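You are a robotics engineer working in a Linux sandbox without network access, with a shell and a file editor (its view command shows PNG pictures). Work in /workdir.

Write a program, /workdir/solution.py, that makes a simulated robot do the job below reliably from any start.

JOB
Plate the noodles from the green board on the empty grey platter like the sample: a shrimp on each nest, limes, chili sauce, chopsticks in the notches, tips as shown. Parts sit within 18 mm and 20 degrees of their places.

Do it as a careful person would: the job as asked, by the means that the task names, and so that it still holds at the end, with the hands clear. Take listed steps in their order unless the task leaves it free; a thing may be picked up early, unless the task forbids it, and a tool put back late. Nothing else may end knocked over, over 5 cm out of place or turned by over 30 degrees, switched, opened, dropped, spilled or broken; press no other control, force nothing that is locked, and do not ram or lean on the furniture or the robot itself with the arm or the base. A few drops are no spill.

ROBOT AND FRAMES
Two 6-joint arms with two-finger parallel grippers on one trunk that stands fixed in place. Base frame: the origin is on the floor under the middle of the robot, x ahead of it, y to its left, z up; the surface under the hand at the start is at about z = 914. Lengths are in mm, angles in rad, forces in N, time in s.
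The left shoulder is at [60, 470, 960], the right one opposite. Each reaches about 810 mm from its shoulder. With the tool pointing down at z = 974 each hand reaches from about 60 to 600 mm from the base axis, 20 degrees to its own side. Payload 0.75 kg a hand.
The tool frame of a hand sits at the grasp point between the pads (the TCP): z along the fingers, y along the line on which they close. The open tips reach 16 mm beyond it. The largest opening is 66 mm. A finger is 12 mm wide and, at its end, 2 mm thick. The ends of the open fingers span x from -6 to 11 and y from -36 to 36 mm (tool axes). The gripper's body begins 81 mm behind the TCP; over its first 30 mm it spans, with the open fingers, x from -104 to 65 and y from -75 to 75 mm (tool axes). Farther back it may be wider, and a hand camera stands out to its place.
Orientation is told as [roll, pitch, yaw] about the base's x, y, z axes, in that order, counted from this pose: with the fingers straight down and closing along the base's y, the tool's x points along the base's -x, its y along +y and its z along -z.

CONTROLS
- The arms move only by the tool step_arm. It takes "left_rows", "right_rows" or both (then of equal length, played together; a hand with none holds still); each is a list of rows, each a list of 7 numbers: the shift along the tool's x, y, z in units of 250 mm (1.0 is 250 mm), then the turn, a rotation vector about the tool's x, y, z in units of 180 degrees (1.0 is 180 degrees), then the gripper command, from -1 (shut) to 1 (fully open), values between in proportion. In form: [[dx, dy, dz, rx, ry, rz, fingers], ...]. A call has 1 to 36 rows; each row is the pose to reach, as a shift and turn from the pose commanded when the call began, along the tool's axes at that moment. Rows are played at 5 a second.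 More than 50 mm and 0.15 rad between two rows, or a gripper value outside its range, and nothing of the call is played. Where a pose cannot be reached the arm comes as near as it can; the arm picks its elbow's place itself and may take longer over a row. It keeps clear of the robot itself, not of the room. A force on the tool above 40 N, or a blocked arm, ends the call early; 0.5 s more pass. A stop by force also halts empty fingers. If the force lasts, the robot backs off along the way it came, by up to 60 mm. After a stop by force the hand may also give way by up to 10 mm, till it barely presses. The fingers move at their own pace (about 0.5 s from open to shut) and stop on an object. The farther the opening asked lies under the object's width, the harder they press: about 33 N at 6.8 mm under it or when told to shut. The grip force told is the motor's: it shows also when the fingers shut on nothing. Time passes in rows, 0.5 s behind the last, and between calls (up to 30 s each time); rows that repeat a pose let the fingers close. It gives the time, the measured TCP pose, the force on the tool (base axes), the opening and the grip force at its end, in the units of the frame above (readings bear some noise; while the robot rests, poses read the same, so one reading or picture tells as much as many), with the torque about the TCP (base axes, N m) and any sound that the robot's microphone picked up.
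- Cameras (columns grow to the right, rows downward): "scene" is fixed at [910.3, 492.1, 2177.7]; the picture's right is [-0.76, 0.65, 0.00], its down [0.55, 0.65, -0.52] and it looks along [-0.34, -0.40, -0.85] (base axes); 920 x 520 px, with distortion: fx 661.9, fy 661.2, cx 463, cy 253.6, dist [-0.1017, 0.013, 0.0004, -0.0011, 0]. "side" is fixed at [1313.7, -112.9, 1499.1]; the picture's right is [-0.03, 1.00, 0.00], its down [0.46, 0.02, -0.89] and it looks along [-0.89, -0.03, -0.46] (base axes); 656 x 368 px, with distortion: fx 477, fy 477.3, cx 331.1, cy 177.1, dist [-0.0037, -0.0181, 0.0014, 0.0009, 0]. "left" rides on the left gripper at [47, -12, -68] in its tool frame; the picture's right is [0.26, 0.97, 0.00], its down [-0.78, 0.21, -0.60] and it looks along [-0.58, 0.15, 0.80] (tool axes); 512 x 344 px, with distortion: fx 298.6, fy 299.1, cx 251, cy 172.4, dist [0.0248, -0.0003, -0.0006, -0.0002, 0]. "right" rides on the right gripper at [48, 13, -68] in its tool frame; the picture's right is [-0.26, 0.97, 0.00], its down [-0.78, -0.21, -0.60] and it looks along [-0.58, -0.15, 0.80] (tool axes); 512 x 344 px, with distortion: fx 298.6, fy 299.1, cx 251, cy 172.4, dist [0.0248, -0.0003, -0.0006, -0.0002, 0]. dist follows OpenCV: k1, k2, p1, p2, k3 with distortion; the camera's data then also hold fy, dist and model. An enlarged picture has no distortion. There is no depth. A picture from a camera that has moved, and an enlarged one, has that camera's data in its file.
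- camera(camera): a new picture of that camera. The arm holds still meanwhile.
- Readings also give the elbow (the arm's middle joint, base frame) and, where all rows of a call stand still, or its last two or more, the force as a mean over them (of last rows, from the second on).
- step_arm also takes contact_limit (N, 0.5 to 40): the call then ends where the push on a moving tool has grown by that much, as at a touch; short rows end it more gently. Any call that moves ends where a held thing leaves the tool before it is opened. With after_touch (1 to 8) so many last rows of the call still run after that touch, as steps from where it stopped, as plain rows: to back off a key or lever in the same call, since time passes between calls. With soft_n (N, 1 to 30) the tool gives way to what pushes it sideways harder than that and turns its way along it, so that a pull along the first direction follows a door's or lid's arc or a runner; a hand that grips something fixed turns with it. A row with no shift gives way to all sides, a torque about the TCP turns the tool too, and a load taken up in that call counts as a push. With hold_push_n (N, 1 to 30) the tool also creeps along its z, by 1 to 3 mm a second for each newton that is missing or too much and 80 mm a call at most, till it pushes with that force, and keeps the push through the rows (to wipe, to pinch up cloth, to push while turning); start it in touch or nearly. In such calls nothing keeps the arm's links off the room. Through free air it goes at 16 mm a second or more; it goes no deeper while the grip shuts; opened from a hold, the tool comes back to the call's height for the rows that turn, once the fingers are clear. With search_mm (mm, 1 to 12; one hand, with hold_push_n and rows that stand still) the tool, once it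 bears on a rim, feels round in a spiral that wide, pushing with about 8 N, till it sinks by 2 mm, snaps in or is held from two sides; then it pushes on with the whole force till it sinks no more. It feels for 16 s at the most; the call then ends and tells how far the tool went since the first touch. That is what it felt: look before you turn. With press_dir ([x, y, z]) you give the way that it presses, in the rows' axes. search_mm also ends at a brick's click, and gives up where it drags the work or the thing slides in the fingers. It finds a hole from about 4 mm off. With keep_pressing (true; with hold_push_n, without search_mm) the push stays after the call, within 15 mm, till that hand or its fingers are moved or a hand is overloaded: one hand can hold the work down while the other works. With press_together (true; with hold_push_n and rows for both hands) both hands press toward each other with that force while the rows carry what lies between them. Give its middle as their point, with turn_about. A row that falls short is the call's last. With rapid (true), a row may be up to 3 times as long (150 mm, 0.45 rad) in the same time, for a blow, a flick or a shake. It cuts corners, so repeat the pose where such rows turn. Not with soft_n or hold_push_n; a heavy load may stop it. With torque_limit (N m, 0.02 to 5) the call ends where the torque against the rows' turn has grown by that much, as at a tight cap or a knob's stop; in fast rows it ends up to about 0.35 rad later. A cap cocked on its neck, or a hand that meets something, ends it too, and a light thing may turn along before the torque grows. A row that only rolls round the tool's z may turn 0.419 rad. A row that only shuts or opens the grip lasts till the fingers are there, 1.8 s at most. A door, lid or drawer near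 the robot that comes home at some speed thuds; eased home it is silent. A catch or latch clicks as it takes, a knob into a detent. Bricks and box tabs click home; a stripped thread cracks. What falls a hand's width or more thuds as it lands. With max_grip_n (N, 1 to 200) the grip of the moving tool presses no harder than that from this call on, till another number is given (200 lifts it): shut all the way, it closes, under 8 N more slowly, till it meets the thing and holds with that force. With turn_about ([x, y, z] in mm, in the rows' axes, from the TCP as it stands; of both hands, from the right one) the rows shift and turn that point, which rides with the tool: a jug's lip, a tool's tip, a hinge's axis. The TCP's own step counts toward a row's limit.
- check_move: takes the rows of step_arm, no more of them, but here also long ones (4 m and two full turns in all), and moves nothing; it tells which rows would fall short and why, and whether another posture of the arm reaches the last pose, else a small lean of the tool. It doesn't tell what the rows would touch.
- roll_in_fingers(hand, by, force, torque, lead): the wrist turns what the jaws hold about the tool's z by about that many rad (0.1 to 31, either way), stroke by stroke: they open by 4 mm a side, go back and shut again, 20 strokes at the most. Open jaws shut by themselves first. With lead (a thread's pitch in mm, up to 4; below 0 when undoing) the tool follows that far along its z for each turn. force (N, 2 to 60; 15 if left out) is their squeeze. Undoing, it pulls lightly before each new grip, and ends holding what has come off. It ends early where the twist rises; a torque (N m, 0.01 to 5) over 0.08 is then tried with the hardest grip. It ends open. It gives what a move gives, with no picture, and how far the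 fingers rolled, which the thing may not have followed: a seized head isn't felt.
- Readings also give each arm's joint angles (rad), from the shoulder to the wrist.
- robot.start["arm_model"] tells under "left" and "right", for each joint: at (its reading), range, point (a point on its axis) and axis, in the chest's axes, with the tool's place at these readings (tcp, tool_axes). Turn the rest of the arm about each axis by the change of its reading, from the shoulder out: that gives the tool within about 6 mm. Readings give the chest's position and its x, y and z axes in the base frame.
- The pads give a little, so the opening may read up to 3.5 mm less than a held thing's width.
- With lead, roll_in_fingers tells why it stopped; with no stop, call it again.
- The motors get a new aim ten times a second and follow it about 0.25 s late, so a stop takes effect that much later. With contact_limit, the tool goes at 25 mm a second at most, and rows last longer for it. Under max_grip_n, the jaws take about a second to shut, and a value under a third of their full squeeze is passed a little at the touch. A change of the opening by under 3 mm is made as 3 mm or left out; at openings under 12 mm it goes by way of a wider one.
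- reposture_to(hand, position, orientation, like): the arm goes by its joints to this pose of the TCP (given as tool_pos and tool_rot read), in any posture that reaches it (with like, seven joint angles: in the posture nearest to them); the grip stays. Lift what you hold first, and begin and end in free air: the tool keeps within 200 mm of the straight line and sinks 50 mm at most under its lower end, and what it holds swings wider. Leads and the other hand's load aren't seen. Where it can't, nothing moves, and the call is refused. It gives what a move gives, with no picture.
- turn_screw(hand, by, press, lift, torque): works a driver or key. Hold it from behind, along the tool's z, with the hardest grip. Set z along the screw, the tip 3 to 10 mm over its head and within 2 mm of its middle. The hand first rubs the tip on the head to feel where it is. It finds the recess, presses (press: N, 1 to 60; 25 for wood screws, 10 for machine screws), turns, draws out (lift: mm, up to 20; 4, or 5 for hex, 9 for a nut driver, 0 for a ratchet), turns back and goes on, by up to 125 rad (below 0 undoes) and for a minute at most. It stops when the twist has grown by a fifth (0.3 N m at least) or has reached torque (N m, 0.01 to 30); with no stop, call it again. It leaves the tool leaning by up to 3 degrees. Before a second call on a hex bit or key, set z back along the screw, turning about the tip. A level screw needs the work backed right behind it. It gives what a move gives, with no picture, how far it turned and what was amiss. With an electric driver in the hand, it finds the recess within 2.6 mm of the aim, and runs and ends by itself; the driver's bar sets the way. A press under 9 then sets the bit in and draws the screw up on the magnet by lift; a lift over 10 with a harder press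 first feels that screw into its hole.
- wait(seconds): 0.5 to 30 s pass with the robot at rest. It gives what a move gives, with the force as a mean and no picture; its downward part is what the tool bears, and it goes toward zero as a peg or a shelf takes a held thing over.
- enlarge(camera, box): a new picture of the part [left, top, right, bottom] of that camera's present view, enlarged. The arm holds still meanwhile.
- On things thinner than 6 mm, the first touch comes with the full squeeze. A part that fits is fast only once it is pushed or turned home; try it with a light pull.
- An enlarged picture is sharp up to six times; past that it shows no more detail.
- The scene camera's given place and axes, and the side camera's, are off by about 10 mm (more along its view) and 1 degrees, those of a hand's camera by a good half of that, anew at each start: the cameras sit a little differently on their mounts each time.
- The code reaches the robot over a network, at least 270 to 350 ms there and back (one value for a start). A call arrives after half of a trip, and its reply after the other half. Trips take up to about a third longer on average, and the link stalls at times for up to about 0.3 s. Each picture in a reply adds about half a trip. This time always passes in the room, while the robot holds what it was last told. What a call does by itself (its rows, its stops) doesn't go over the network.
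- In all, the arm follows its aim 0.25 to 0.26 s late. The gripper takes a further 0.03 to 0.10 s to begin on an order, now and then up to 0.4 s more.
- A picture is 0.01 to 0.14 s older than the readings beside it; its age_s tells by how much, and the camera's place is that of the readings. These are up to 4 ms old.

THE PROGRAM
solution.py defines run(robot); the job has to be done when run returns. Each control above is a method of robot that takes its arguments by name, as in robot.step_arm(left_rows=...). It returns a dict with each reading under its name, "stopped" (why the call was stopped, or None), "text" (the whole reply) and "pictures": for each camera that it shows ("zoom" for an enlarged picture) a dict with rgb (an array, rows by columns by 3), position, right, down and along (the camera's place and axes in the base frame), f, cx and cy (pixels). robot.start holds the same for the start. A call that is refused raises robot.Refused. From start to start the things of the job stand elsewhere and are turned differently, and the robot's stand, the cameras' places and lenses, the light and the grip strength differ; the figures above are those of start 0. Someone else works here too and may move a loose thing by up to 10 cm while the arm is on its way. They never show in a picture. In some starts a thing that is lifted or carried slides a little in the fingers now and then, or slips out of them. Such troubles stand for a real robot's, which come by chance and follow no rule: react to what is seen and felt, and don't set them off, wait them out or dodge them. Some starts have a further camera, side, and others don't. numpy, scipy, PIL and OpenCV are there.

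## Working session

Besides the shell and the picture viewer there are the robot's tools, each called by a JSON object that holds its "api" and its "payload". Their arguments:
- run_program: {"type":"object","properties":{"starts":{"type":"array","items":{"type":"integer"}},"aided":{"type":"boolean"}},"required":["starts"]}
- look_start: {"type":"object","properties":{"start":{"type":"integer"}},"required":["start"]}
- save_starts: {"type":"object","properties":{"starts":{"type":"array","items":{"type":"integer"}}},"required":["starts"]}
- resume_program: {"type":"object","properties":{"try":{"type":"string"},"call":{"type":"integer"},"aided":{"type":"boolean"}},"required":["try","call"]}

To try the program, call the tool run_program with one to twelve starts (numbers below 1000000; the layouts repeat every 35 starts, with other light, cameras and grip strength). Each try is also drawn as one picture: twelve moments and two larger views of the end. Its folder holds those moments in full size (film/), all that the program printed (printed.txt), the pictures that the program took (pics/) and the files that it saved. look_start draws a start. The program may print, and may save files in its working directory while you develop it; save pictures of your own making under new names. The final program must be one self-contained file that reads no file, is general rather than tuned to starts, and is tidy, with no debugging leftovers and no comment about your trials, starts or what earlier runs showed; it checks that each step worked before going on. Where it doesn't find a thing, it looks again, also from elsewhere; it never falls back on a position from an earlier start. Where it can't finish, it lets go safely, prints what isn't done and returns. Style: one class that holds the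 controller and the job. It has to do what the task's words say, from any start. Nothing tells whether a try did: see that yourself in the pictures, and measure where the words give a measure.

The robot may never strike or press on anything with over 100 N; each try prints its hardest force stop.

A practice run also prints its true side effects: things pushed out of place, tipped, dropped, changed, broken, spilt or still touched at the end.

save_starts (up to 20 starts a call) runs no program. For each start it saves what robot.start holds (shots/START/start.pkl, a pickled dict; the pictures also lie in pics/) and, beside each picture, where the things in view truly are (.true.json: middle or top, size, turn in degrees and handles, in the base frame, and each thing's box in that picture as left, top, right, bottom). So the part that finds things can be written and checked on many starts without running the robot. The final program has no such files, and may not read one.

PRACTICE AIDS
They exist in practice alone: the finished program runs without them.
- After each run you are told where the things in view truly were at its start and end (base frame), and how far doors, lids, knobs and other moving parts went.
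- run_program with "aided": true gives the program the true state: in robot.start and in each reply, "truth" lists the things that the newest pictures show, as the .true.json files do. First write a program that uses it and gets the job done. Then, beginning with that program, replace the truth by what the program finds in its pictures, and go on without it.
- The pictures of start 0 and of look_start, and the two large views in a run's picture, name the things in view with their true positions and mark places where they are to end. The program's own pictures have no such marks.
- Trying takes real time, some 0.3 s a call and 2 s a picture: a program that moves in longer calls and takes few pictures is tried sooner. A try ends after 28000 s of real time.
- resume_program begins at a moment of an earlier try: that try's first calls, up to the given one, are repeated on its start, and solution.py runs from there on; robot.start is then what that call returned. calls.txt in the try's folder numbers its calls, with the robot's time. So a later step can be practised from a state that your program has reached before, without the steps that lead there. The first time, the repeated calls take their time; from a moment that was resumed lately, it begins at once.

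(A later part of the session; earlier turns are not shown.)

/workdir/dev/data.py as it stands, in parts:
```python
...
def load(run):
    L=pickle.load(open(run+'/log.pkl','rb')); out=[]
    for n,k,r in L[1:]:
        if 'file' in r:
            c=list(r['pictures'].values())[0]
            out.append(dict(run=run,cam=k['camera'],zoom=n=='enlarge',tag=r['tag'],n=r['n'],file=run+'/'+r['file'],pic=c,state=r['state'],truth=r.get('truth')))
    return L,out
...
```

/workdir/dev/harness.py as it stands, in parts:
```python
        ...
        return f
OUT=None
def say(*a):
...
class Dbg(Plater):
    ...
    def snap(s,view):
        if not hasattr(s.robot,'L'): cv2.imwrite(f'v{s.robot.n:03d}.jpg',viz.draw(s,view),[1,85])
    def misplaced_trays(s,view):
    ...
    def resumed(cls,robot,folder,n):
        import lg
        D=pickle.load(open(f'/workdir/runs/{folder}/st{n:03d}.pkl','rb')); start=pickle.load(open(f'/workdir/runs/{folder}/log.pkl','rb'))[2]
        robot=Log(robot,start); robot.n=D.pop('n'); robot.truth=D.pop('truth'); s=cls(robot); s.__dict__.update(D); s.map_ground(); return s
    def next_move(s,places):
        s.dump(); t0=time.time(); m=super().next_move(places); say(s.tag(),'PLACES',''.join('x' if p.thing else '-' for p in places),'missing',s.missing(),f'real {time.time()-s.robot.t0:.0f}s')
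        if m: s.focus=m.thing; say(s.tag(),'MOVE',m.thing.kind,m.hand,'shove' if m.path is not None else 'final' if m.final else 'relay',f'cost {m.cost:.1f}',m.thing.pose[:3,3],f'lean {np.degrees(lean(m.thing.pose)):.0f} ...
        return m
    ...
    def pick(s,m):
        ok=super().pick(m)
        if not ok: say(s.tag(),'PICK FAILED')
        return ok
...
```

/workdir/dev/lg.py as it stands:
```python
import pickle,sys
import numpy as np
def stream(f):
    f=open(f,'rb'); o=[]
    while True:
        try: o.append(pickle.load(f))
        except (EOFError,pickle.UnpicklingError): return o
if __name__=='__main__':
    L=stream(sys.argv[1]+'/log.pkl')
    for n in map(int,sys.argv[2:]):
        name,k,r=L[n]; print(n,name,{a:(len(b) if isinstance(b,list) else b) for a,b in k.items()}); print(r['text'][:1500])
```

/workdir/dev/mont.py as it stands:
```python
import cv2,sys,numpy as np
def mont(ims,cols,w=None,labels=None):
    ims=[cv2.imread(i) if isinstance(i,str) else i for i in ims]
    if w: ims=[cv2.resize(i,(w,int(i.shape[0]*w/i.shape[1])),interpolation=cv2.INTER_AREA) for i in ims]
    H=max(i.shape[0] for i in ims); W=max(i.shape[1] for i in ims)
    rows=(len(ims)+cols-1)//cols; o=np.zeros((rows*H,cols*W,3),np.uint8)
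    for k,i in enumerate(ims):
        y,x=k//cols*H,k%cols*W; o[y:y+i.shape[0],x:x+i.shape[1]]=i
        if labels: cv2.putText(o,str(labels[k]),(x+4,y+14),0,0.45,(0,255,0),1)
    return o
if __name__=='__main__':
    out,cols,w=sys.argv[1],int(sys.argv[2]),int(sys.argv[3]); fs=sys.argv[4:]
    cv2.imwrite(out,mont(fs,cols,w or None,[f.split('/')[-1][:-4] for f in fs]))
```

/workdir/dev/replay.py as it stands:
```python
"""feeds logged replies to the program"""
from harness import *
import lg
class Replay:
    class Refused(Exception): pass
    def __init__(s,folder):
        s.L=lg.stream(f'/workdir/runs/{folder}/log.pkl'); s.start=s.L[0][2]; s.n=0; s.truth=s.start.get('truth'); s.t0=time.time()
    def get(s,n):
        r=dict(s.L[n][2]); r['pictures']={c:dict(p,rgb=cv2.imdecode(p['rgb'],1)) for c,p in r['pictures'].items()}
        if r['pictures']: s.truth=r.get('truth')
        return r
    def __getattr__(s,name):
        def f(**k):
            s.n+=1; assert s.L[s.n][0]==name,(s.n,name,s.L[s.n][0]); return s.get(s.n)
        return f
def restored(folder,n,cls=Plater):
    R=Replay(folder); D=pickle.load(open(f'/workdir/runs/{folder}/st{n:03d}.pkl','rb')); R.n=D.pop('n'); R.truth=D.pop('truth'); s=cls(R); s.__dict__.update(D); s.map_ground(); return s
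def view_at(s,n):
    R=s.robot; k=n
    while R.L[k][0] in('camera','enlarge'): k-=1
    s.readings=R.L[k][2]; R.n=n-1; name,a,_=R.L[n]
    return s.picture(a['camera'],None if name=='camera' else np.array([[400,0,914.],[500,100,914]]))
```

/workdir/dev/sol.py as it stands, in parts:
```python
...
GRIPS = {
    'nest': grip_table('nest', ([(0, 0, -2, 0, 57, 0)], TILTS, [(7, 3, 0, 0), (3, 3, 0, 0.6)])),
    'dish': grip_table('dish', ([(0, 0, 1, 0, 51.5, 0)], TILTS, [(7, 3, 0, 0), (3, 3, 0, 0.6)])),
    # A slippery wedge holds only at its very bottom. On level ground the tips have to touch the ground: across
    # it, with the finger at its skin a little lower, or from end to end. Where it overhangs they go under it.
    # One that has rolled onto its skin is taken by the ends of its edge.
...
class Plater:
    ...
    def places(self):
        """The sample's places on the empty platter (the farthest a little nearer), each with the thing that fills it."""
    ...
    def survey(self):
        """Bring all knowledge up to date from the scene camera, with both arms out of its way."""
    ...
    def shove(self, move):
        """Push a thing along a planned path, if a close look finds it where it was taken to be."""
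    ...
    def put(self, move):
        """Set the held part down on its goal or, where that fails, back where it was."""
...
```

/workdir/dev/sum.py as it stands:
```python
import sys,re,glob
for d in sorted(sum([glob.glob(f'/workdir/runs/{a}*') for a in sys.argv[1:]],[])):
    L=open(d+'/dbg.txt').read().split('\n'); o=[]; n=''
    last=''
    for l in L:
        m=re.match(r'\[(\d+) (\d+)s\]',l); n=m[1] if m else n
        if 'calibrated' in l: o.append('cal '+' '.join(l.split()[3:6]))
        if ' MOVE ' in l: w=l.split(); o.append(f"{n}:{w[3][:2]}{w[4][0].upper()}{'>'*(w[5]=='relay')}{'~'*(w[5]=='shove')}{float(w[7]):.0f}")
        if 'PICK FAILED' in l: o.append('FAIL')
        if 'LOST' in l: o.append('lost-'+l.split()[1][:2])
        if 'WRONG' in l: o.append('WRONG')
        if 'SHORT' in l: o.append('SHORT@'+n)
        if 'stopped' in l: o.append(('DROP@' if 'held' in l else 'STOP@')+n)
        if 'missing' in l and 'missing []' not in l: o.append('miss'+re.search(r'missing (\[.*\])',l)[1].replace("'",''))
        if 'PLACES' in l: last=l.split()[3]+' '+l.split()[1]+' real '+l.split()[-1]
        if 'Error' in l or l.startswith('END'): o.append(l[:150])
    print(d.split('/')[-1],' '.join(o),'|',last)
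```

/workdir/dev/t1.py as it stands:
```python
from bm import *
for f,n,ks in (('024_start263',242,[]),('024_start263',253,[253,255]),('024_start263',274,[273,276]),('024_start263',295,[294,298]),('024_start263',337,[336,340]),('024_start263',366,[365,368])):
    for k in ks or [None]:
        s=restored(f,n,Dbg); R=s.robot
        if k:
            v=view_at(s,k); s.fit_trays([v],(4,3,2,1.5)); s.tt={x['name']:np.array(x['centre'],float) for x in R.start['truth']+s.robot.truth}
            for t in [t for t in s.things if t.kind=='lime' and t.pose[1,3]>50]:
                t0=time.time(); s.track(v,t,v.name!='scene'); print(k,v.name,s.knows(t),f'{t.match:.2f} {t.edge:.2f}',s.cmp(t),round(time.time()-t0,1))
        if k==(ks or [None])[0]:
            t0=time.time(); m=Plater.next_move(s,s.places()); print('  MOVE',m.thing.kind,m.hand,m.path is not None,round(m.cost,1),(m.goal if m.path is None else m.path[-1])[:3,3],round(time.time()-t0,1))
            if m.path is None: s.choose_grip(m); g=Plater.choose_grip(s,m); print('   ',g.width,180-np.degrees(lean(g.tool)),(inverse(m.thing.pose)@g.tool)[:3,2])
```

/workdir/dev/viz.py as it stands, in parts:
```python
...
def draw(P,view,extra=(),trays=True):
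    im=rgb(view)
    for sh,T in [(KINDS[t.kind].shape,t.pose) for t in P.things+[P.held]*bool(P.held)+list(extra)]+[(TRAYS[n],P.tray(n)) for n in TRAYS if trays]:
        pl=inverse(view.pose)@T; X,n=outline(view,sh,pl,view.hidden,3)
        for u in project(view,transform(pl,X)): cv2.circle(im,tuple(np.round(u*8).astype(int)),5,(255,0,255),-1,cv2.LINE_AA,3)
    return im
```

```bash
cd /workdir/dev; export OMP_NUM_THREADS=1; sed -i "s/R.n=D.pop('n'); R.truth/D.pop('grip_costs',0); R.n=D.pop('n'); R.truth/" replay.py; sed -i "s/robot.n=D.pop('n'); robot.truth/D.pop('grip_costs',0); robot.n=D.pop('n'); robot.truth/" harness.py; python t1.py 2>&1 | tail -30
```

```text
  MOVE lime left True 9.2 [534.1 219.7 942.5] 2.0
253 scene True 0.86 0.70 err [0.5 1.2 0.6] yaw -1 tilt 117/109 2.0
  MOVE lime left True 13.8 [520.1 156.  934. ] 1.5
255 left True 0.84 0.54 err [ 1.1  0.2 -1.4] yaw 2 tilt 110/109 1.2
273 scene True 0.87 0.76 err [0.9 1.1 0.7] yaw -1 tilt 106/109 1.4
  MOVE lime left False 16.3 [315.   90.  924.4] 1.1
    52.0 34.52959728499451 [ 0.   1.  -0.3]
276 left True 0.92 0.96 err [-0.2  0.6 -1.4] yaw -0 tilt 107/109 1.7
294 scene True 0.93 0.97 err [0.8 1.8 1.4] yaw -1 tilt 111/109 1.8
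  MOVE lime left False 17.2 [315.   90.  924.4] 1.4
    52.0 38.56856902037043 [ 0.   1.  -0.3]
298 right True 0.95 0.90 err [-0.4 -0.8 -1.8] yaw 1 tilt 107/109 1.6
336 scene True 0.93 0.89 err [-5.9  0.6  1. ] yaw 174 tilt 119/109 2.1
  MOVE lime right False 11.3 [ 386.4 -107.   930.4] 1.6
    52.0 39.77996310442708 [ 0.   1.  -0.2]
340 left True 0.91 0.97 err [ 3.2 -0.1  1. ] yaw -8 tilt 93/109 0.4
365 scene True 0.93 0.89 err [-6.1 -1.6  0.4] yaw 179 tilt 120/109 2.0
  MOVE lime right False 11.5 [ 385.8 -106.6  930.4] 1.6
    52.0 55.64973923446648 [-0.   0.9 -0.4]
368 left True 0.91 0.87 err [ 0.1 -0.6  0.1] yaw -0 tilt 104/109 1.6
```

{"api": "run_program", "payload": {"starts": [296,299,286,306,288,298,290,311], "aided": true}}

```text
start 296: the program ran to its end; ended at 1055 s after 426 calls; force stops 0; side effects: none; picture: runs/025_start296/film.png
truly, at the start (base frame, mm): oblong platter middle [526.0, -71.0, 923.0], turned -165.0 degrees; noodle nest middle [457.0, 483.0, 935.0], turned -115.0 degrees; noodle nest middle [562.0, 340.0, 939.0], turned -76.0 degrees; noodle nest middle [547.0, 175.0, 939.0], turned -2.0 degrees; jumbo shrimp middle [457.0, 406.0, 931.0], turned -88.0 degrees; jumbo shrimp middle [471.0, 246.0, 931.0], turned 6.0 degrees; jumbo shrimp middle [579.0, 257.0, 931.0], turned 116.0 degrees; lime wedge middle [536.0, 403.0, 934.0], turned -176.0 degrees; lime wedge middle [464.0, 172.0, 934.0], turned 2.0 degrees; chili sauce dish middle [373.0, 169.0, 935.0], turned -155.0 degrees; red chopstick middle [405.0, 329.0, 942.0], turned -178.0 degrees; red chopstick middle [369.0, 328.0, 942.0], turned -178.0 degrees; garnish board middle [461.0, 296.0, 926.0], turned -88.0 degrees; sample dish middle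 [542.0, -409.0, 966.0], turned -79.0 degrees
truly, at the end (base frame, mm): oblong platter middle [526.0, -71.0, 923.0], turned -165.0 degrees; noodle nest middle [506.0, -114.0, 935.0], turned 93.0 degrees; noodle nest middle [639.0, -83.0, 935.0], turned -132.0 degrees; noodle nest middle [575.0, -95.0, 935.0], turned -23.0 degrees; jumbo shrimp middle [643.0, -81.0, 957.0], turned -124.0 degrees; jumbo shrimp middle [576.0, -94.0, 957.0], turned -140.0 degrees; jumbo shrimp middle [507.0, -113.0, 957.0], turned -145.0 degrees; lime wedge middle [617.0, 4.0, 930.0], turned -152.0 degrees; lime wedge middle [550.0, -24.0, 930.0], turned -165.0 degrees; chili sauce dish middle [476.0, -43.0, 931.0], turned -164.0 degrees; red chopstick middle [419.0, -98.0, 930.0], turned 104.0 degrees; red chopstick middle [397.0, -106.0, 931.0], turned -165.0 degrees
empty: ['shrimp']

start 299: the program ran to its end; ended at 1128 s after 440 calls; force stops 0; side effects: none; picture: runs/025_start299/film.png
truly, at the start (base frame, mm): oblong platter middle [503.0, -152.0, 923.0], turned -82.0 degrees; noodle nest middle [634.0, 367.0, 935.0], turned 53.0 degrees; noodle nest middle [572.0, 272.0, 939.0], turned -88.0 degrees; noodle nest middle [576.0, 184.0, 939.0], turned -88.0 degrees; jumbo shrimp middle [529.0, 381.0, 931.0], turned 92.0 degrees; jumbo shrimp middle [493.0, 287.0, 931.0], turned -18.0 degrees; jumbo shrimp middle [496.0, 212.0, 931.0], turned 52.0 degrees; lime wedge middle [617.0, 112.0, 934.0], turned -88.0 degrees; lime wedge middle [500.0, 128.0, 934.0], turned 2.0 degrees; chili sauce dish middle [365.0, 85.0, 932.0], turned -171.0 degrees; red chopstick middle [438.0, 285.0, 942.0], turned -178.0 degrees; red chopstick middle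 [402.0, 284.0, 942.0], turned -178.0 degrees; garnish board middle [495.0, 252.0, 926.0], turned -88.0 degrees
truly, at the end (base frame, mm): oblong platter middle [503.0, -152.0, 923.0], turned -82.0 degrees; noodle nest middle [523.0, -30.0, 935.0], turned -3.0 degrees; noodle nest middle [534.0, -106.0, 935.0], turned -133.0 degrees; noodle nest middle [542.0, -179.0, 935.0], turned -101.0 degrees; jumbo shrimp middle [525.0, -31.0, 957.0], turned -61.0 degrees; jumbo shrimp middle [542.0, -176.0, 957.0], turned -59.0 degrees; jumbo shrimp middle [536.0, -106.0, 957.0], turned -60.0 degrees; lime wedge middle [456.0, -117.0, 930.0], turned -79.0 degrees; lime wedge middle [447.0, -44.0, 930.0], turned -82.0 degrees; chili sauce dish middle [468.0, -197.0, 931.0], turned -169.0 degrees; red chopstick middle [518.0, -286.0, 931.0], turned -83.0 degrees; red chopstick middle [516.0, -259.0, 931.0], turned -82.0 degrees; sample dish middle [577.0, -535.0, 966.0], turned -101.0 degrees
empty: []

start 286: the program ran to its end; ended at 2953 s after 851 calls; force stops 0; side effects: none; picture: runs/025_start286/film.png
truly, at the start (base frame, mm): oblong platter middle [521.0, -97.0, 923.0], turned -166.0 degrees; noodle nest middle [590.0, 333.0, 939.0], turned -97.0 degrees; noodle nest middle [579.0, 246.0, 939.0], turned -97.0 degrees; noodle nest middle [360.0, 281.0, 935.0], turned -92.0 degrees; jumbo shrimp middle [631.0, 408.0, 926.0], turned 172.0 degrees; jumbo shrimp middle [504.0, 273.0, 931.0], turned -27.0 degrees; jumbo shrimp middle [495.0, 199.0, 931.0], turned 43.0 degrees; lime wedge middle [595.0, 92.0, 934.0], turned -15.0 degrees; lime wedge middle [582.0, 179.0, 934.0], turned -152.0 degrees; chili sauce dish middle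 [390.0, 71.0, 932.0], turned 9.0 degrees; red chopstick middle [449.0, 280.0, 942.0], turned 173.0 degrees; red chopstick middle [413.0, 284.0, 942.0], turned 173.0 degrees; garnish board middle [499.0, 238.0, 926.0], turned -97.0 degrees
truly, at the end (base frame, mm): oblong platter middle [521.0, -97.0, 923.0], turned -166.0 degrees; noodle nest middle [633.0, -108.0, 935.0], turned -142.0 degrees; noodle nest middle [571.0, -122.0, 935.0], turned -142.0 degrees; noodle nest middle [499.0, -139.0, 935.0], turned -7.0 degrees; jumbo shrimp middle [671.0, -127.0, 940.0], turned -119.0 degrees; jumbo shrimp middle [424.0, 103.0, 931.0], turned -60.0 degrees; jumbo shrimp middle [494.0, 199.0, 931.0], turned 43.0 degrees; lime wedge middle [594.0, 92.0, 934.0], turned -16.0 degrees; lime wedge middle [423.0, 29.0, 924.0], turned -162.0 degrees; chili sauce dish middle [472.0, -67.0, 931.0], turned -40.0 degrees; red chopstick middle [417.0, -123.0, 931.0], turned -165.0 degrees; red chopstick middle [389.0, -129.0, 931.0], turned -166.0 degrees; garnish board middle [499.0, 239.0, 926.0], turned -97.0 degrees
empty: ['shrimp', 'shrimp', 'shrimp', 'lime', 'lime']

start 306: the program ran to its end; ended at 967 s after 370 calls; force stops 0; side effects: none; picture: runs/025_start306/film.png
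truly, at the start (base frame, mm): oblong platter middle [502.0, -53.0, 923.0], turned -164.0 degrees; noodle nest middle [630.0, 485.0, 939.0], turned -58.0 degrees; noodle nest middle [573.0, 356.0, 939.0], turned -95.0 degrees; noodle nest middle [623.0, 262.0, 936.0], turned -14.0 degrees; jumbo shrimp middle [512.0, 521.0, 927.0], turned 70.0 degrees; jumbo shrimp middle [605.0, 167.0, 921.0], turned -157.0 degrees; jumbo shrimp middle [498.0, 284.0, 931.0], turned -173.0 degrees; lime wedge middle [542.0, 201.0, 934.0], turned -159.0 degrees; lime wedge middle [352.0, 308.0, 929.0], turned -85.0 degrees; chili sauce dish middle [364.0, 222.0, 935.0], turned 138.0 degrees; red chopstick middle [442.0, 385.0, 942.0], turned 175.0 degrees; red chopstick middle [406.0, 388.0, 942.0], turned 175.0 degrees
truly, at the end (base frame, mm): oblong platter middle [502.0, -53.0, 923.0], turned -164.0 degrees; noodle nest middle [551.0, -75.0, 935.0], turned -140.0 degrees; noodle nest middle [614.0, -61.0, 935.0], turned -139.0 degrees; noodle nest middle [482.0, -95.0, 935.0], turned -46.0 degrees; jumbo shrimp middle [480.0, -92.0, 957.0], turned -142.0 degrees; jumbo shrimp middle [554.0, -81.0, 957.0], turned -142.0 degrees; jumbo shrimp middle [613.0, -56.0, 957.0], turned -131.0 degrees; lime wedge middle [593.0, 26.0, 930.0], turned -163.0 degrees; lime wedge middle [526.0, 3.0, 930.0], turned -157.0 degrees; chili sauce dish middle [452.0, -25.0, 931.0], turned 118.0 degrees; red chopstick middle [374.0, -90.0, 931.0], turned -163.0 degrees; red chopstick middle [398.0, -81.0, 931.0], turned -164.0 degrees
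empty: []

start 288: the program ran to its end; ended at 1266 s after 502 calls; force stops 0; side effects: none; picture: runs/025_start288/film.png
truly, at the start (base frame, mm): oblong platter middle [486.0, -209.0, 923.0], turned 10.0 degrees; noodle nest middle [500.0, 329.0, 939.0], turned -82.0 degrees; noodle nest middle [556.0, 259.0, 939.0], turned 105.0 degrees; noodle nest middle [524.0, 154.0, 939.0], turned -82.0 degrees; jumbo shrimp middle [421.0, 352.0, 931.0], turned 99.0 degrees; jumbo shrimp middle [432.0, 249.0, 931.0], turned -12.0 degrees; jumbo shrimp middle [333.0, 79.0, 931.0], turned -80.0 degrees; lime wedge middle [559.0, 348.0, 929.0], turned -85.0 degrees; lime wedge middle [523.0, 75.0, 934.0], turned -153.0 degrees; chili sauce dish middle [407.0, 93.0, 935.0], turned 93.0 degrees; red chopstick middle [378.0, 241.0, 942.0], turned -172.0 degrees; red chopstick middle [342.0, 236.0, 942.0], turned -172.0 degrees; garnish board middle [437.0, 214.0, 926.0], turned -82.0 degrees
truly, at the end (base frame, mm): oblong platter middle [486.0, -209.0, 923.0], turned 10.0 degrees; noodle nest middle [367.0, -195.0, 935.0], turned -132.0 degrees; noodle nest middle [515.0, -168.0, 935.0], turned 43.0 degrees; noodle nest middle [440.0, -182.0, 935.0], turned -141.0 degrees; jumbo shrimp middle [444.0, -182.0, 957.0], turned 32.0 degrees; jumbo shrimp middle [370.0, -195.0, 957.0], turned 33.0 degrees; jumbo shrimp middle [517.0, -169.0, 957.0], turned 31.0 degrees; lime wedge middle [455.0, -256.0, 930.0], turned 12.0 degrees; lime wedge middle [384.0, -268.0, 930.0], turned 12.0 degrees; chili sauce dish middle [534.0, -244.0, 931.0], turned 49.0 degrees; red chopstick middle [594.0, -192.0, 931.0], turned 10.0 degrees; red chopstick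 middle [620.0, -187.0, 931.0], turned 10.0 degrees; sample dish middle [468.0, -551.0, 966.0], turned -86.0 degrees
empty: []

start 298: the program ran to its end; ended at 1270 s after 458 calls; force stops 0; side effects: none; picture: runs/025_start298/film.png
truly, at the start (base frame, mm): oblong platter middle [441.0, -87.0, 923.0], turned -26.0 degrees; noodle nest middle [573.0, 457.0, 939.0], turned -25.0 degrees; noodle nest middle [553.0, 369.0, 939.0], turned 85.0 degrees; noodle nest middle [568.0, 272.0, 939.0], turned 168.0 degrees; jumbo shrimp middle [479.0, 496.0, 931.0], turned 135.0 degrees; jumbo shrimp middle [454.0, 397.0, 931.0], turned -21.0 degrees; jumbo shrimp middle [453.0, 322.0, 931.0], turned 49.0 degrees; lime wedge middle [572.0, 190.0, 934.0], turned -171.0 degrees; lime wedge middle [466.0, 183.0, 932.0], turned -16.0 degrees; chili sauce dish middle [338.0, 208.0, 935.0], turned 19.0 degrees; red chopstick middle [399.0, 398.0, 942.0], turned 179.0 degrees; red chopstick middle [363.0, 398.0, 942.0], turned 179.0 degrees; garnish board middle [453.0, 362.0, 926.0], turned -91.0 degrees
truly, at the end (base frame, mm): oblong platter middle [441.0, -86.0, 923.0], turned -27.0 degrees; noodle nest middle [484.0, -68.0, 935.0], turned -101.0 degrees; noodle nest middle [417.0, -37.0, 935.0], turned 38.0 degrees; noodle nest middle [353.0, -6.0, 935.0], turned 129.0 degrees; jumbo shrimp middle [485.0, -70.0, 957.0], turned -6.0 degrees; jumbo shrimp middle [419.0, -37.0, 957.0], turned -5.0 degrees; jumbo shrimp middle [355.0, -7.0, 957.0], turned -6.0 degrees; lime wedge middle [386.0, -105.0, 930.0], turned -25.0 degrees; lime wedge middle [321.0, -74.0, 930.0], turned -25.0 degrees; chili sauce dish middle [460.0, -141.0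, 931.0], turned -172.0 degrees; red chopstick middle [559.0, -152.0, 931.0], turned -27.0 degrees; red chopstick middle [534.0, -141.0, 931.0], turned -27.0 degrees; sample dish middle [457.0, -433.0, 966.0], turned -96.0 degrees; garnish board middle [453.0, 362.0, 926.0], turned -91.0 degrees
empty: []

start 290: the program ran to its end; ended at 896 s after 344 calls; force stops 0; side effects: none; picture: runs/025_start290/film.png
truly, at the start (base frame, mm): oblong platter middle [454.0, -139.0, 923.0], turned -6.0 degrees; noodle nest middle [555.0, 282.0, 939.0], turned -25.0 degrees; noodle nest middle [528.0, 200.0, 939.0], turned -90.0 degrees; noodle nest middle [527.0, 112.0, 939.0], turned -90.0 degrees; jumbo shrimp middle [489.0, 370.0, 924.0], turned 165.0 degrees; jumbo shrimp middle [448.0, 188.0, 931.0], turned -167.0 degrees; jumbo shrimp middle [309.0, 85.0, 926.0], turned -166.0 degrees; lime wedge middle [568.0, 34.0, 934.0], turned 125.0 degrees; lime wedge middle [451.0, 81.0, 934.0], turned -24.0 degrees; chili sauce dish middle [379.0, 59.0, 935.0], turned -90.0 degrees; red chopstick middle [395.0, 219.0, 942.0], turned 180.0 degrees; red chopstick middle [359.0, 219.0, 942.0], turned 180.0 degrees; garnish board middle [450.0, 184.0, 926.0], turned -90.0 degrees
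truly, at the end (base frame, mm): oblong platter middle [454.0, -139.0, 923.0], turned -6.0 degrees; noodle nest middle [416.0, -99.0, 935.0], turned -42.0 degrees; noodle nest middle [490.0, -106.0, 935.0], turned -128.0 degrees; noodle nest middle [344.0, -91.0, 935.0], turned -103.0 degrees; jumbo shrimp middle [419.0, -101.0, 957.0], turned 11.0 degrees; jumbo shrimp middle [345.0, -95.0, 957.0], turned 14.0 degrees; jumbo shrimp middle [494.0, -111.0, 957.0], turned 12.0 degrees; lime wedge middle [412.0, -177.0, 930.0], turned -5.0 degrees; lime wedge middle [340.0, -170.0, 930.0], turned -6.0 degrees; chili sauce dish middle [492.0, -185.0, 931.0], turned -97.0 degrees; red chopstick middle [589.0, -155.0, 931.0], turned -6.0 degrees; red chopstick middle [561.0, -154.0, 930.0], turned 84.0 degrees; sample dish middle [518.0, -487.0, 966.0], turned -75.0 degrees
empty: []

start 311: the program ran to its end; ended at 1840 s after 619 calls; force stops 1, the hardest at 40 N; side effects: none; picture: runs/025_start311/film.png
truly, at the start (base frame, mm): oblong platter middle [482.0, -213.0, 923.0], turned 34.0 degrees; noodle nest middle [582.0, 346.0, 936.0], turned 134.0 degrees; noodle nest middle [307.0, 274.0, 935.0], turned 2.0 degrees; noodle nest middle [527.0, 138.0, 939.0], turned -89.0 degrees; jumbo shrimp middle [465.0, 306.0, 931.0], turned 1.0 degrees; jumbo shrimp middle [575.0, 224.0, 931.0], turned -100.0 degrees; jumbo shrimp middle [448.0, 168.0, 931.0], turned 51.0 degrees; lime wedge middle [551.0, 47.0, 934.0], turned 81.0 degrees; lime wedge middle [586.0, 144.0, 929.0], turned -89.0 degrees; chili sauce dish middle [413.0, 82.0, 935.0], turned -22.0 degrees; red chopstick middle [392.0, 242.0, 942.0], turned -179.0 degrees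; red chopstick middle [356.0, 241.0, 942.0], turned -179.0 degrees; garnish board middle [447.0, 208.0, 926.0], turned -89.0 degrees
truly, at the end (base frame, mm): oblong platter middle [482.0, -213.0, 923.0], turned 34.0 degrees; noodle nest middle [486.0, -167.0, 935.0], turned 27.0 degrees; noodle nest middle [428.0, -206.0, 935.0], turned 61.0 degrees; noodle nest middle [366.0, -248.0, 935.0], turned -135.0 degrees; jumbo shrimp middle [367.0, -248.0, 957.0], turned 67.0 degrees; jumbo shrimp middle [487.0, -164.0, 957.0], turned 53.0 degrees; jumbo shrimp middle [429.0, -205.0, 957.0], turned 54.0 degrees; lime wedge middle [473.0, -269.0, 930.0], turned 35.0 degrees; lime wedge middle [412.0, -310.0, 930.0], turned 36.0 degrees; chili sauce dish middle [537.0, -224.0, 931.0], turned -110.0 degrees; red chopstick middle [571.0, -151.0, 931.0], turned 34.0 degrees; red chopstick middle [591.0, -137.0, 931.0], turned 35.0 degrees; sample dish middle [481.0, -562.0, 966.0], turned -88.0 degrees
empty: ['stick']
```

```bash
cd /workdir/dev; export OMP_NUM_THREADS=1; cp -r ../src ../src_v4; python sum.py 025 | cut -c1-1500
```

```text
025_start286 cal True vote -4.0 38:neL>6 58:neR4 78:neL>4 96:neR1 114:neL>4 134:neR0 152:shL>11 173:shR8 WRONG WRONG lost-sh 193:shL>10 212:shR8 WRONG lost-sh FAIL 219:shR9 WRONG lost-sh FAIL 226:shR9 WRONG lost-sh FAIL 233:shR10 WRONG lost-sh FAIL 240:shR10 WRONG lost-sh FAIL 247:shR11 WRONG FAIL 254:shR11 WRONG lost-sh FAIL 261:shR11 WRONG lost-sh FAIL 268:shR12 WRONG lost-sh FAIL 275:shL>12 294:shR12 WRONG lost-sh FAIL 301:shR13 WRONG lost-sh FAIL 308:shR13 WRONG WRONG FAIL 324:shR12 WRONG lost-sh FAIL 331:shR13 WRONG lost-sh FAIL 338:shR14 WRONG lost-sh FAIL 345:shR15 WRONG lost-sh FAIL 352:shR16 WRONG lost-sh FAIL 359:liL>13 379:liR6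 WRONG lost-li FAIL 385:liR7 WRONG lost-li FAIL 391:liR8 WRONG lost-li FAIL 397:liR9 WRONG lost-li FAIL 403:liR9 WRONG lost-li FAIL 410:liR10 WRONG lost-li FAIL 417:liR11 WRONG lost-li FAIL 423:liR11 WRONG lost-li FAIL 430:liR12 WRONG lost-li FAIL 436:liR12 WRONG lost-li FAIL 442:liR12 WRONG lost-li FAIL 449:liR13 WRONG lost-li FAIL 455:liR13 WRONG lost-li FAIL 462:diR1 WRONG lost-di FAIL 468:diR1 WRONG WRONG lost-di 488:stL3 509:stL3 527:shL>11 544:shR12 WRONG lost-sh FAIL 551:shR13 WRONG lost-sh FAIL 558:shL>13 577:shR14 WRONG lost-sh FAIL 584:shR15 WRONG lost-sh FAIL 591:shL>15 610:shR15 WRONG lost-sh FAIL 617:shR16 WRONG lost-sh FAIL 624:shR17 WRONG lost-sh FAIL 630:shL>17 648:shR18 WRONG lost-sh FAIL 655:shR18 WRONG lost-sh FAIL 662:shR19 WRONG lost-sh FAIL 669:shL>19 687:shR19 WRONG lost-sh FAIL 694:shR20 WRONG lost-sh FAIL 701:shR20 WR
025_start288 cal True vote 1.8 39:neL>3 59:neR0 77:neL>3 lost-ne FAIL 82:neL>3 102:neR0 119:neL>3 139:neR0 156:shR3 176:shL>3 195:shR0 214:shL>3 232:shR0 252:liL>4 DROP@262 269:liL>7 FAIL 283:liL>7 309:liR0 332:liL>22 FAIL 348:liL~7 359:liL>3 379:liR0 405:diR1 427:stL>5 445:stR1 466:stL>4 483:stR1 END [] | xxxxxxxxxxx 1263s] real 1460s
025_start290 cal True vote 3.5 39:neL>3 59:neL4 79:neL3 98:shR2 117:shL3 136:shL2 156:liL>4 176:liR1 198:liL>6 220:liR0 243:diR1 264:stL>5 282:stR2 301:stL>5 319:stR2 lost-st FAIL 325:stR6 END [] | xxxxxxxxxxx 892s] real 1107s
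025_start296 cal True vote -3.3 39:neL>7 56:neR5 76:neL>4 95:neR2 114:neL>3 135:neR0 153:shL>14 172:shR11 192:shL>8 210:shR5 228:shL>5 247:shR1 265:liL7 292:liL8 314:liL>6 339:liR3 361:diL2 380:stL2 399:stL2 END ['shrimp'] | xxxxx-xxxxx 1036s] real 1277s
025_start298 cal False vote 2.8 cal True vote 5.6 76:neL>2 93:neR0 112:neL1 131:neL0 151:shL3 171:shL1 191:shR3 FAIL 197:shR>4 lost-sh FAIL 202:shR4 lost-sh FAIL 207:shR3 lost-sh FAIL 212:shL0 230:liL~7 242:liL>3 260:liR0 282:liL~9 295:liL>4 315:liR1 339:diL>4 357:diR1 376:stL>6 397:stR2 418:stL>5 437:stR2 END [] | xxxxxxxxxxx 1266s] real 1491s
025_start299 cal True vote 2.9 41:neL2 61:neL>4 78:neR1 97:neL>4 DROP@106 113:neR2 131:shL>5 149:shR2 166:shL>4 185:shR1 205:shL>4 222:shR1 240:liL2 258:liL~13 271:liL>4 DROP@279 FAIL 284:liL>6 DROP@296 303:liL>8 327:liR0 348:diR1 367:stL>4 387:stR0 404:stL>4 421:stR0 END [] | xxxxxxxxxxx 1123s] real 1353s
025_start306 cal True vote -3.2 41:neL>7 60:neR4 81:neL>4 98:neR1 118:neL2 DROP@128 135:neL3 154:shL>13 173:shR10 lost-sh FAIL 178:shR12 lost-sh FAIL 183:shR12 lost-sh 202:shL6 lost-sh 222:shL>6 242:shR1 261:liL5 280:liL~10 292:liL3 312:diL1 333:stL2 351:stL2 END [] | xxxxxxxxxxx 963s] real 1152s
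025_start311 cal True vote 3.7 39:neL>3 58:neR0 79:neL>3 98:neR0 117:neL>3 136:neR0 153:shL>3 lost-sh FAIL 159:shR~9 lost-sh 164:shR2 lost-sh FAIL 169:shR2 lost-sh FAIL 175:shR3 STOP@178 FAIL 181:shR3 lost-sh FAIL 187:shR4 FAIL 198:shR3 lost-sh FAIL 203:shL>3 220:shR0 lost-sh 239:shR0 lost-sh 258:shR~9 lost-sh 263:shR2 lost-sh FAIL 268:shR~9 lost-sh 273:shR3 lost-sh FAIL 280:shL>3 lost-sh FAIL 287:shR2 lost-sh FAIL 293:shR~9 lost-sh 298:shR~9 lost-sh 303:shR~10 lost-sh 308:shR3 lost-sh FAIL 313:liL>6 338:liR0 357:liL>21 DROP@367 FAIL 372:liL>6 399:liR0 421:diR2 DROP@432 439:diR1 457:stL>5 475:stR2 493:stL>5 511:stR1 531:shR3 lost-sh FAIL 536:shL>3 553:shR0 lost-sh 571:shL>4 WRONG WRONG 593:shR0 END ['stick'] | xxxxxxxxx-x 1820s] real 2216s
```

```bash
cd /workdir/runs; cat > ../dev/f.sh <<'E'
#!/bin/bash
awk -v a=$2 -v b=$3 '{ if (match($0,/^\[[0-9]+/)) n=substr($0,2,RLENGTH-1)+0; if (n>=a && n<=b) print }' $(ls -d /workdir/runs/*$1 | tail -1)/dbg.txt | cut -c1-${4:-190}
E
chmod +x ../dev/f.sh; grep calibrated 025_start286/dbg.txt | cut -c1-400; ../dev/f.sh 286 173 226; grep "see right" 025_start286/dbg.txt | head -20 | tr '\n' ';' | cut -c1-900
```

```text
[36 108s] calibrated True vote -4.0 p10 b8 p10 b9 p10 b7 p4 b8 p10 b6 b6 b7 b8 p10 b6 p9 b6 p9 b6 p9 b7 p9 b8 p10 p9 p10 b7 gauge [ 3.  -2.1] edge [303. 303. 303.] [ 0.7 -0.2 -0.  -1.8  1.3  0.6] [-0.9 -0.  -0.3  3.2  1.  -0.8]
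[173 467s]   see scene p10 b10 
[173 467s] PLACES xxx-------- missing [] real 586s
[173 467s] MOVE shrimp right final cost 7.7 [406.9  -0.3 921.6] lean 0 -> [ 631.2 -105.8  957.6] err [-1.4  0.3  0.6] yaw -0 tilt 0/0
[173 467s]   grip w43.0 tilt 40 at [406.8  -0.3 934.8]
[174 484s]    move r 36 to [423.5 -26.3 971.5] err [-3.1  1.2 -0.5] 0.5 up -0.8 w 54.4 0.1   
[175 484s]   see right p8 b9 
        upd shrimp [410.2  -4.9 921.6] by 6.1/13 m0.86 e0.44 err [ 2.2 -4.3  0.6] yaw -13 tilt 0/0
[175 484s]   grip w43.0 tilt 40 at [410.2  -4.9 934.8]
[176 487s]    move r 8 to [418.1 -26.7 962.3] err [ 0.6 -0.4  0.4] 0.3 up 0.4 w 54.4 0.1   
[177 489s]    move r 6 to [410.2  -4.9 934.8] err [ 0.2 -1.1  0.8] 0.2 up -0.3 w 54.4 0.2   
[178 491s]    fingers 0.0 -> 42.5 3.2 
[179 493s]    move r 3 to [410.5  -4.9 943.9] err [-0.3  0.4 -0.3] 0.2 up -1.8 w 42.5 3.5   
[180 494s]    fingers 0.0 -> 42.5 3.7 
[181 500s]    move r 24 to [ 629.3 -107.5  987. ] err [-0.2  0.9 -2.6] 0.8 up -0.8 w 42.5 4.1   
[182 500s]   held shrimp shift(tool) [ 4.5  6.3 -6. ] turn [-5.9 -1.1 -5. ] m0.72 e0.12 err [-8.   8.   2.2] yaw -6 tilt 13/11
[182 500s]   see right p8 
[183 504s]    move r 24 to [ 631.4 -117.3  989.8] err [-0.1  0.8 -1.9] 0.4 up 0.3 w 42.5 3.4   
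[184 504s]   held shrimp shift(tool) [ 4.5  0.  -5.9] turn [-3.5 -0.1 -7.1] m0.77 e0.12 err [-13.1  14.3   3. ] yaw 2 tilt 20/20
[184 504s]   see right p1 WRONG
[185 504s]   see scene p7 b10 
[186 507s]    move r 6 to [ 637.4 -122.7  976.4] err [ 0.2  0.2 -1.4] 0.3 up 0.5 w 42.5 3.8   
[187 508s]    move r 3 to [ 637.4 -122.7  969.4] err [ 0.2 -0.5  4.7] 0.5 up 1.4 w 42.5 4.0   
[188 509s]    fingers 53.5 -> 53.6 0.0 
[189 511s]    move r 10 to [ 600.5 -116.5 1002.6] err [-0.8  2.4 -1.4] 0.3 up 1.2 w 53.6 0.0   
[190 511s]   see right p0 WRONG
        upd shrimp [ 627.3 -103.5  961.8] by 6.9/21 m0.60 e0.24 err [-40.8  22.1  21.8] yaw -23 tilt 20/116
[191 520s]    move r 42 to [ 250. -700. 1140.] err [ 0.1 -0.1  1.5] 0.3 up -0.5 w 53.6 0.1   
[192 520s]   see scene p10 b10 
        LOST shrimp [ 627.3 -103.6  961.8] m-0.06 err [-40.8  22.   21.8] yaw -23 tilt 20/116
        NEW shrimp [ 668.3 -125.8  937.4] m0.61 e0.63 err [ 0.2 -0.2 -2.6] yaw -11 tilt 68/116
[193 520s]   see scene p10 b10 
[193 520s] PLACES xxx-------- missing [] real 664s
[193 520s] MOVE shrimp left relay cost 10.0 [500.1 276.5 931.6] lean 0 -> [435.  105.  931.6] err [-1.   2.1  0.6] yaw 1 tilt 0/0
[193 520s]   grip w44.0 tilt 0 at [503.6 281.1 942. ]
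[194 538s]    move l 36 to [503.6 281.1 990. ] err [ 0.  -2.2  0.5] 0.5 up -1.1 w 55.9 0.0   
[195 538s]   see left b10 
        upd shrimp [498.7 276.5 931.6] by 1.6/0 m1.11 e0.97 err [-2.6  2.2  0.6] yaw 1 tilt 0/0
[195 538s]   grip w44.0 tilt 0 at [502.2 281.1 942. ]
[196 540s]    move l 8 to [502.2 281.1 978. ] err [ 1.2 -0.4  1.7] 0.2 up 1.2 w 55.9 0.0   
[197 543s]    move l 6 to [502.2 281.1 942. ] err [0.5 1.7 0.8] 0.2 up 1.9 w 55.9 0.1   
[198 544s]    move l 6 to [502.2 281.1 942. ] err [-0.2  0.7 -0.1] 0.1 up 0.9 w 55.9 0.0   
[199 546s]    fingers 0.0 -> 42.2 4.5 
[200 548s]    move l 3 to [502.2 281.6 951. ] err [ 0.4 -0.2  0.2] 0.1 up -2.6 w 42.2 4.8   
[201 549s]    fingers 0.0 -> 42.2 4.2 
[202 553s]    move l 24 to [441.2 105.  956. ] err [-1.7 -3.1 -0.2] 0.4 up -1.9 w 42.2 4.3   
[203 553s]   held shrimp shift(tool) [-0.4  0.   0. ] turn [ 0.   0.7 -0. ] m1.09 e0.78 err [-1.9  1.7 -0.5] yaw 1 tilt 1/0
[203 553s]   see left b10 
[204 555s]    move l 6 to [440.7 105.6 948.1] err [0.5 1.3 0.7] 0.4 up 0.7 w 42.2 4.3   
[205 556s]    move l 6 to [440.7 105.6 948.1] err [ 0.  -0.5  0.9] 0.2 up -1.6 w 42.2 4.5   
[206 558s]    move l 3 to [440.7 105.6 941.1] err [ 0.6 -1.4  1.3] 0.2 up 1.8 w 42.2 4.7   
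[207 559s]    fingers 53.2 -> 53.3 0.2 
[208 561s]    move l 10 to [440.3 104.9 990.8] err [-0.9 -0.1 -1.3] 0.3 up -2.2 w 53.3 0.1   
[209 561s]   see left b10 
        upd shrimp [435.9 103.9 931.6] by 0.5/0 m1.11 e0.98 err [-0.3  0.1  0.6] yaw 1 tilt 0/0
[210 568s]    move l 42 to [ 250.  700. 1140.] err [ 2.1 -1.6  2.1] 0.2 up 1.2 w 53.3 0.1   
[211 568s]   see scene p10 b10 
[212 568s]   see scene p10 b10 
[212 568s] PLACES xxx-------- missing [] real 732s
[212 568s] MOVE shrimp right final cost 7.9 [435.8 103.9 931.6] lean 0 -> [ 631.4 -105.   957.6] err [-0.5  0.1  0.6] yaw 1 tilt 0/0
[212 568s]   grip w43.0 tilt 40 at [432.3 101.3 941.1]
[214 591s]    move r 36 to [407.6  82.7 977.9] err [-1.5  1.1 -3.4] 0.1 up 0.7 w 53.6 0.2   
[215 591s]   see right b2 WRONG
        LOST shrimp [435.8 103.9 931.6] m0.18 err [-0.5  0.1  0.6] yaw 1 tilt 0/0
[215 591s] PICK FAILED
[217 607s]    move r 42 to [ 250. -700. 1140.] err [-0.2 -0.6  0.4] 0.4 up 1.2 w 53.6 0.1   
[218 607s]   see scene p10 b10 
        NEW shrimp [437.6 104.  931.6] m0.98 e1.00 err [1.5 0.3 0.6] yaw 1 tilt 0/0
[219 607s]   see scene p10 b10 
[219 607s] PLACES xxx-------- missing [] real 771s
[219 607s] MOVE shrimp right final cost 8.9 [437.7 104.  931.6] lean 0 -> [ 631.4 -105.   957.6] err [1.5 0.2 0.6] yaw 1 tilt 0/0
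[219 607s]   grip w43.0 tilt 40 at [434.2 101.4 941.1]
[221 631s]    move r 36 to [409.6  82.8 977.9] err [-1.2  2.4 -3.2] 0.2 up 1.2 w 53.6 0.1   
[222 631s]   see right b3 WRONG
        LOST shrimp [437.7 104.  931.6] m0.17 err [1.5 0.2 0.6] yaw 1 tilt 0/0
[222 631s] PICK FAILED
[224 647s]    move r 42 to [ 250. -700. 1140.] err [ 1.3 -1.   1.6] 0.3 up -0.3 w 53.6 0.0   
[225 647s]   see scene p10 b10 
        NEW shrimp [437.6 104.  931.6] m0.98 e1.00 err [1.4 0.3 0.6] yaw 1 tilt 0/0
[226 647s]   see scene p10 b10 
[226 647s] PLACES xxx-------- missing [] real 815s
[226 647s] MOVE shrimp right final cost 8.9 [437.7 104.  931.6] lean 0 -> [ 631.4 -105.   957.6] err [1.5 0.2 0.6] yaw 1 tilt 0/0
[226 647s]   grip w43.0 tilt 48 at [436.7 103.3 944. ]
[61 192s]   see right b10 ;[68 206s]   see right p9 ;[75 217s]   see right p9 b10 ;[99 288s]   see right p10 b10 ;[106 300s]   see right p8 ;[111 307s]   see right p9 ;[136 386s]   see right p8 b10 ;[144 400s]   see right p10 b10 ;[149 407s]   see right p10 b10 ;[175 484s]   see right p8 b9 ;[182 500s]   see right p8 ;[184 504s]   see right p1 WRONG;[190 511s]   see right p0 WRONG;[215 591s]   see right b2 WRONG;[222 631s]   see right b3 WRONG;[229 668s]   see right p0 b3 WRONGWRONG;[236 701s]   see right p0 b3 WRONGWRONG;[243 734s]   see right b3 WRONG;[250 771s]   see right p0 b3 WRONGWRONG;[257 804s]   see right b2 WRONG;
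```

```bash
cd /workdir/runs/025_start286; ls v1[3-9]*.jpg v21*.jpg | tr '\n' ' '; cd ../../dev; cat > vv.py <<'E'
import sys,glob,cv2
from mont import mont
ims=[]
for a in sys.argv[1:]:
    f,k=a.split(':'); d=glob.glob(f'/workdir/runs/*{f}'); d=sorted(d)[-1]
    for kk in k.split(','):
        im=cv2.imread(f'{d}/v{int(kk):03d}.jpg'); im=cv2.resize(im,(600,400)); cv2.putText(im,f'{f}:{kk}',(5,20),0,.6,(0,0,255),2); ims.append(im)
cv2.imwrite('/tmp/m.png',mont(ims,2 if len(ims)<5 else 3))
E
python vv.py 286:136,149,175,182,184,215
```

```text
ls: cannot access 'v1[3-9]*.jpg': No such file or directory
ls: cannot access 'v21*.jpg': No such file or directory
[ WARN:0@0.009] global loadsave.cpp:275 findDecoder imread_('/workdir/runs/025_start286/v136.jpg'): can't open/read file: check file path/integrity
Traceback (most recent call last):
  File "/workdir/dev/vv.py", line 7, in <module>
    im=cv2.imread(f'{d}/v{int(kk):03d}.jpg'); im=cv2.resize(im,(600,400)); cv2.putText(im,f'{f}:{kk}',(5,20),0,.6,(0,0,255),2); ims.append(im)
                                                 ~~~~~~~~~~^^^^^^^^^^^^^^
cv2.error: OpenCV(4.12.0) /io/opencv/modules/imgproc/src/resize.cpp:4208: error: (-215:Assertion failed) !ssize.empty() in function 'resize'
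```

View /tmp/m.png

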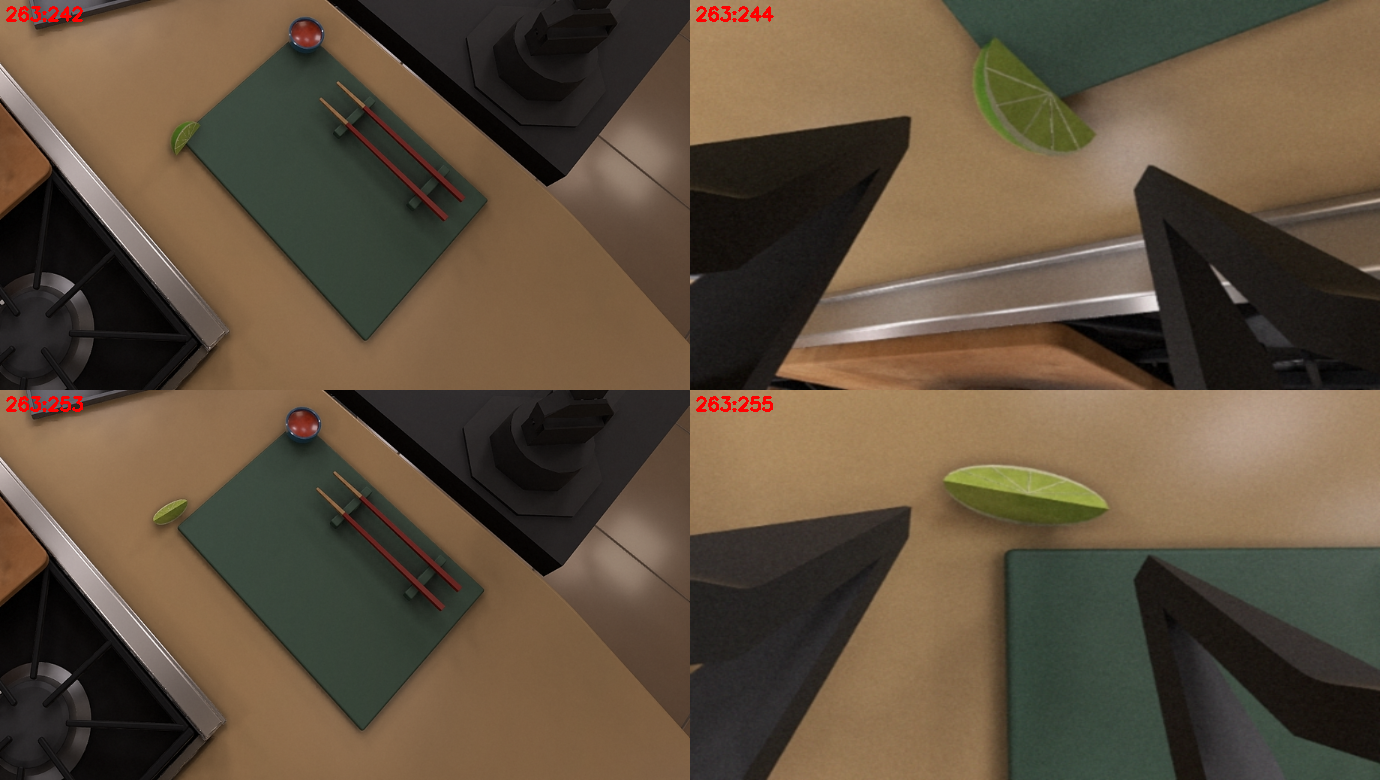

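```bash
cd /workdir/dev; export OMP_NUM_THREADS=1; sed -i "s/if not hasattr(s.robot,'L'): cv2/if 'L' not in s.robot.__dict__ and SNAP: cv2/; s/^OUT=None/OUT=None; SNAP=False/" harness.py; cat viz.py; cat > rp.py <<'E'
# python rp.py run n_state n_end show,show,... -> replays from a dumped state, overlays to /tmp/m.png
import os,sys,glob; 
from replay import *
import harness
from mont import mont
class Stop(Exception): pass
def replay(f,n,end,show,cls=Dbg,out=sys.stdout):
    d=os.path.basename(sorted(glob.glob(f'/workdir/runs/*{f}'))[-1]); os.chdir('/tmp'); harness.OUT=out
    s=restored(d,n,cls); s.dump=lambda:None; ims={}
    D=pickle.load(open(f'/workdir/runs/{d}/st{n:03d}.pkl','rb'))
    if 'grip_costs' in D and all(len(v)==len(GRIPS[k].costs) for k,v in D['grip_costs'].items()): s.grip_costs=D['grip_costs']
    def snap(v):
        if s.robot.n in show: im=cv2.resize(viz.draw(s,v),(600,400)); cv2.putText(im,str(s.robot.n),(5,20),0,.6,(0,0,255),2); ims[s.robot.n]=im
        if s.robot.n>=end: raise Stop
    s.snap=snap
    try:
        while 1:
            m=s.next_move(s.places()); s.tries[m.thing.kind]+=1
            if m.path is not None: s.shove(m)
            elif s.pick(m): s.put(m); s.relays=0 if m.final else s.relays+1
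            s.survey()
    except (Stop,AssertionError) as e: print(repr(e))
    if ims: cv2.imwrite('/tmp/m.png',mont(list(ims.values()),2 if len(ims)<5 else 3))
    return s
if __name__=='__main__': replay(sys.argv[1],int(sys.argv[2]),int(sys.argv[3]),list(map(int,sys.argv[4].split(','))),out=open('/tmp/rp.txt','w'))
E
python rp.py 286 134 215 136,149,175,182,184,215; grep -c . /tmp/rp.txt; grep "see right" /tmp/rp.txt | tr '\n' ';'
```

```text
from sol import *
def rgb(view):
    return np.clip(np.exp(np.dstack([2*view.colour[...,2]-view.colour[...,1],2*view.colour[...,2],2*view.colour[...,2]+view.colour[...,0]]))*[105,148,182],0,255).astype(np.uint8)
def draw(P,view,extra=(),trays=True):
    im=rgb(view)
    for sh,T in [(KINDS[t.kind].shape,t.pose) for t in P.things+[P.held]*bool(P.held)+list(extra)]+[(TRAYS[n],P.tray(n)) for n in TRAYS if trays]:
        pl=inverse(view.pose)@T; X,n=outline(view,sh,pl,view.hidden,3)
        for u in project(view,transform(pl,X)): cv2.circle(im,tuple(np.round(u*8).astype(int)),5,(255,0,255),-1,cv2.LINE_AA,3)
    return im
Stop()
115
[136 386s]   see right p8 b10 ;[144 400s]   see right p10 b10 ;[149 407s]   see right p10 b10 ;[175 484s]   see right p8 b9 ;[182 500s]   see right p8 ;[184 504s]   see right p1 WRONG;[190 511s]   see right p0 WRONG;[215 591s]   see right b2 WRONG;
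```

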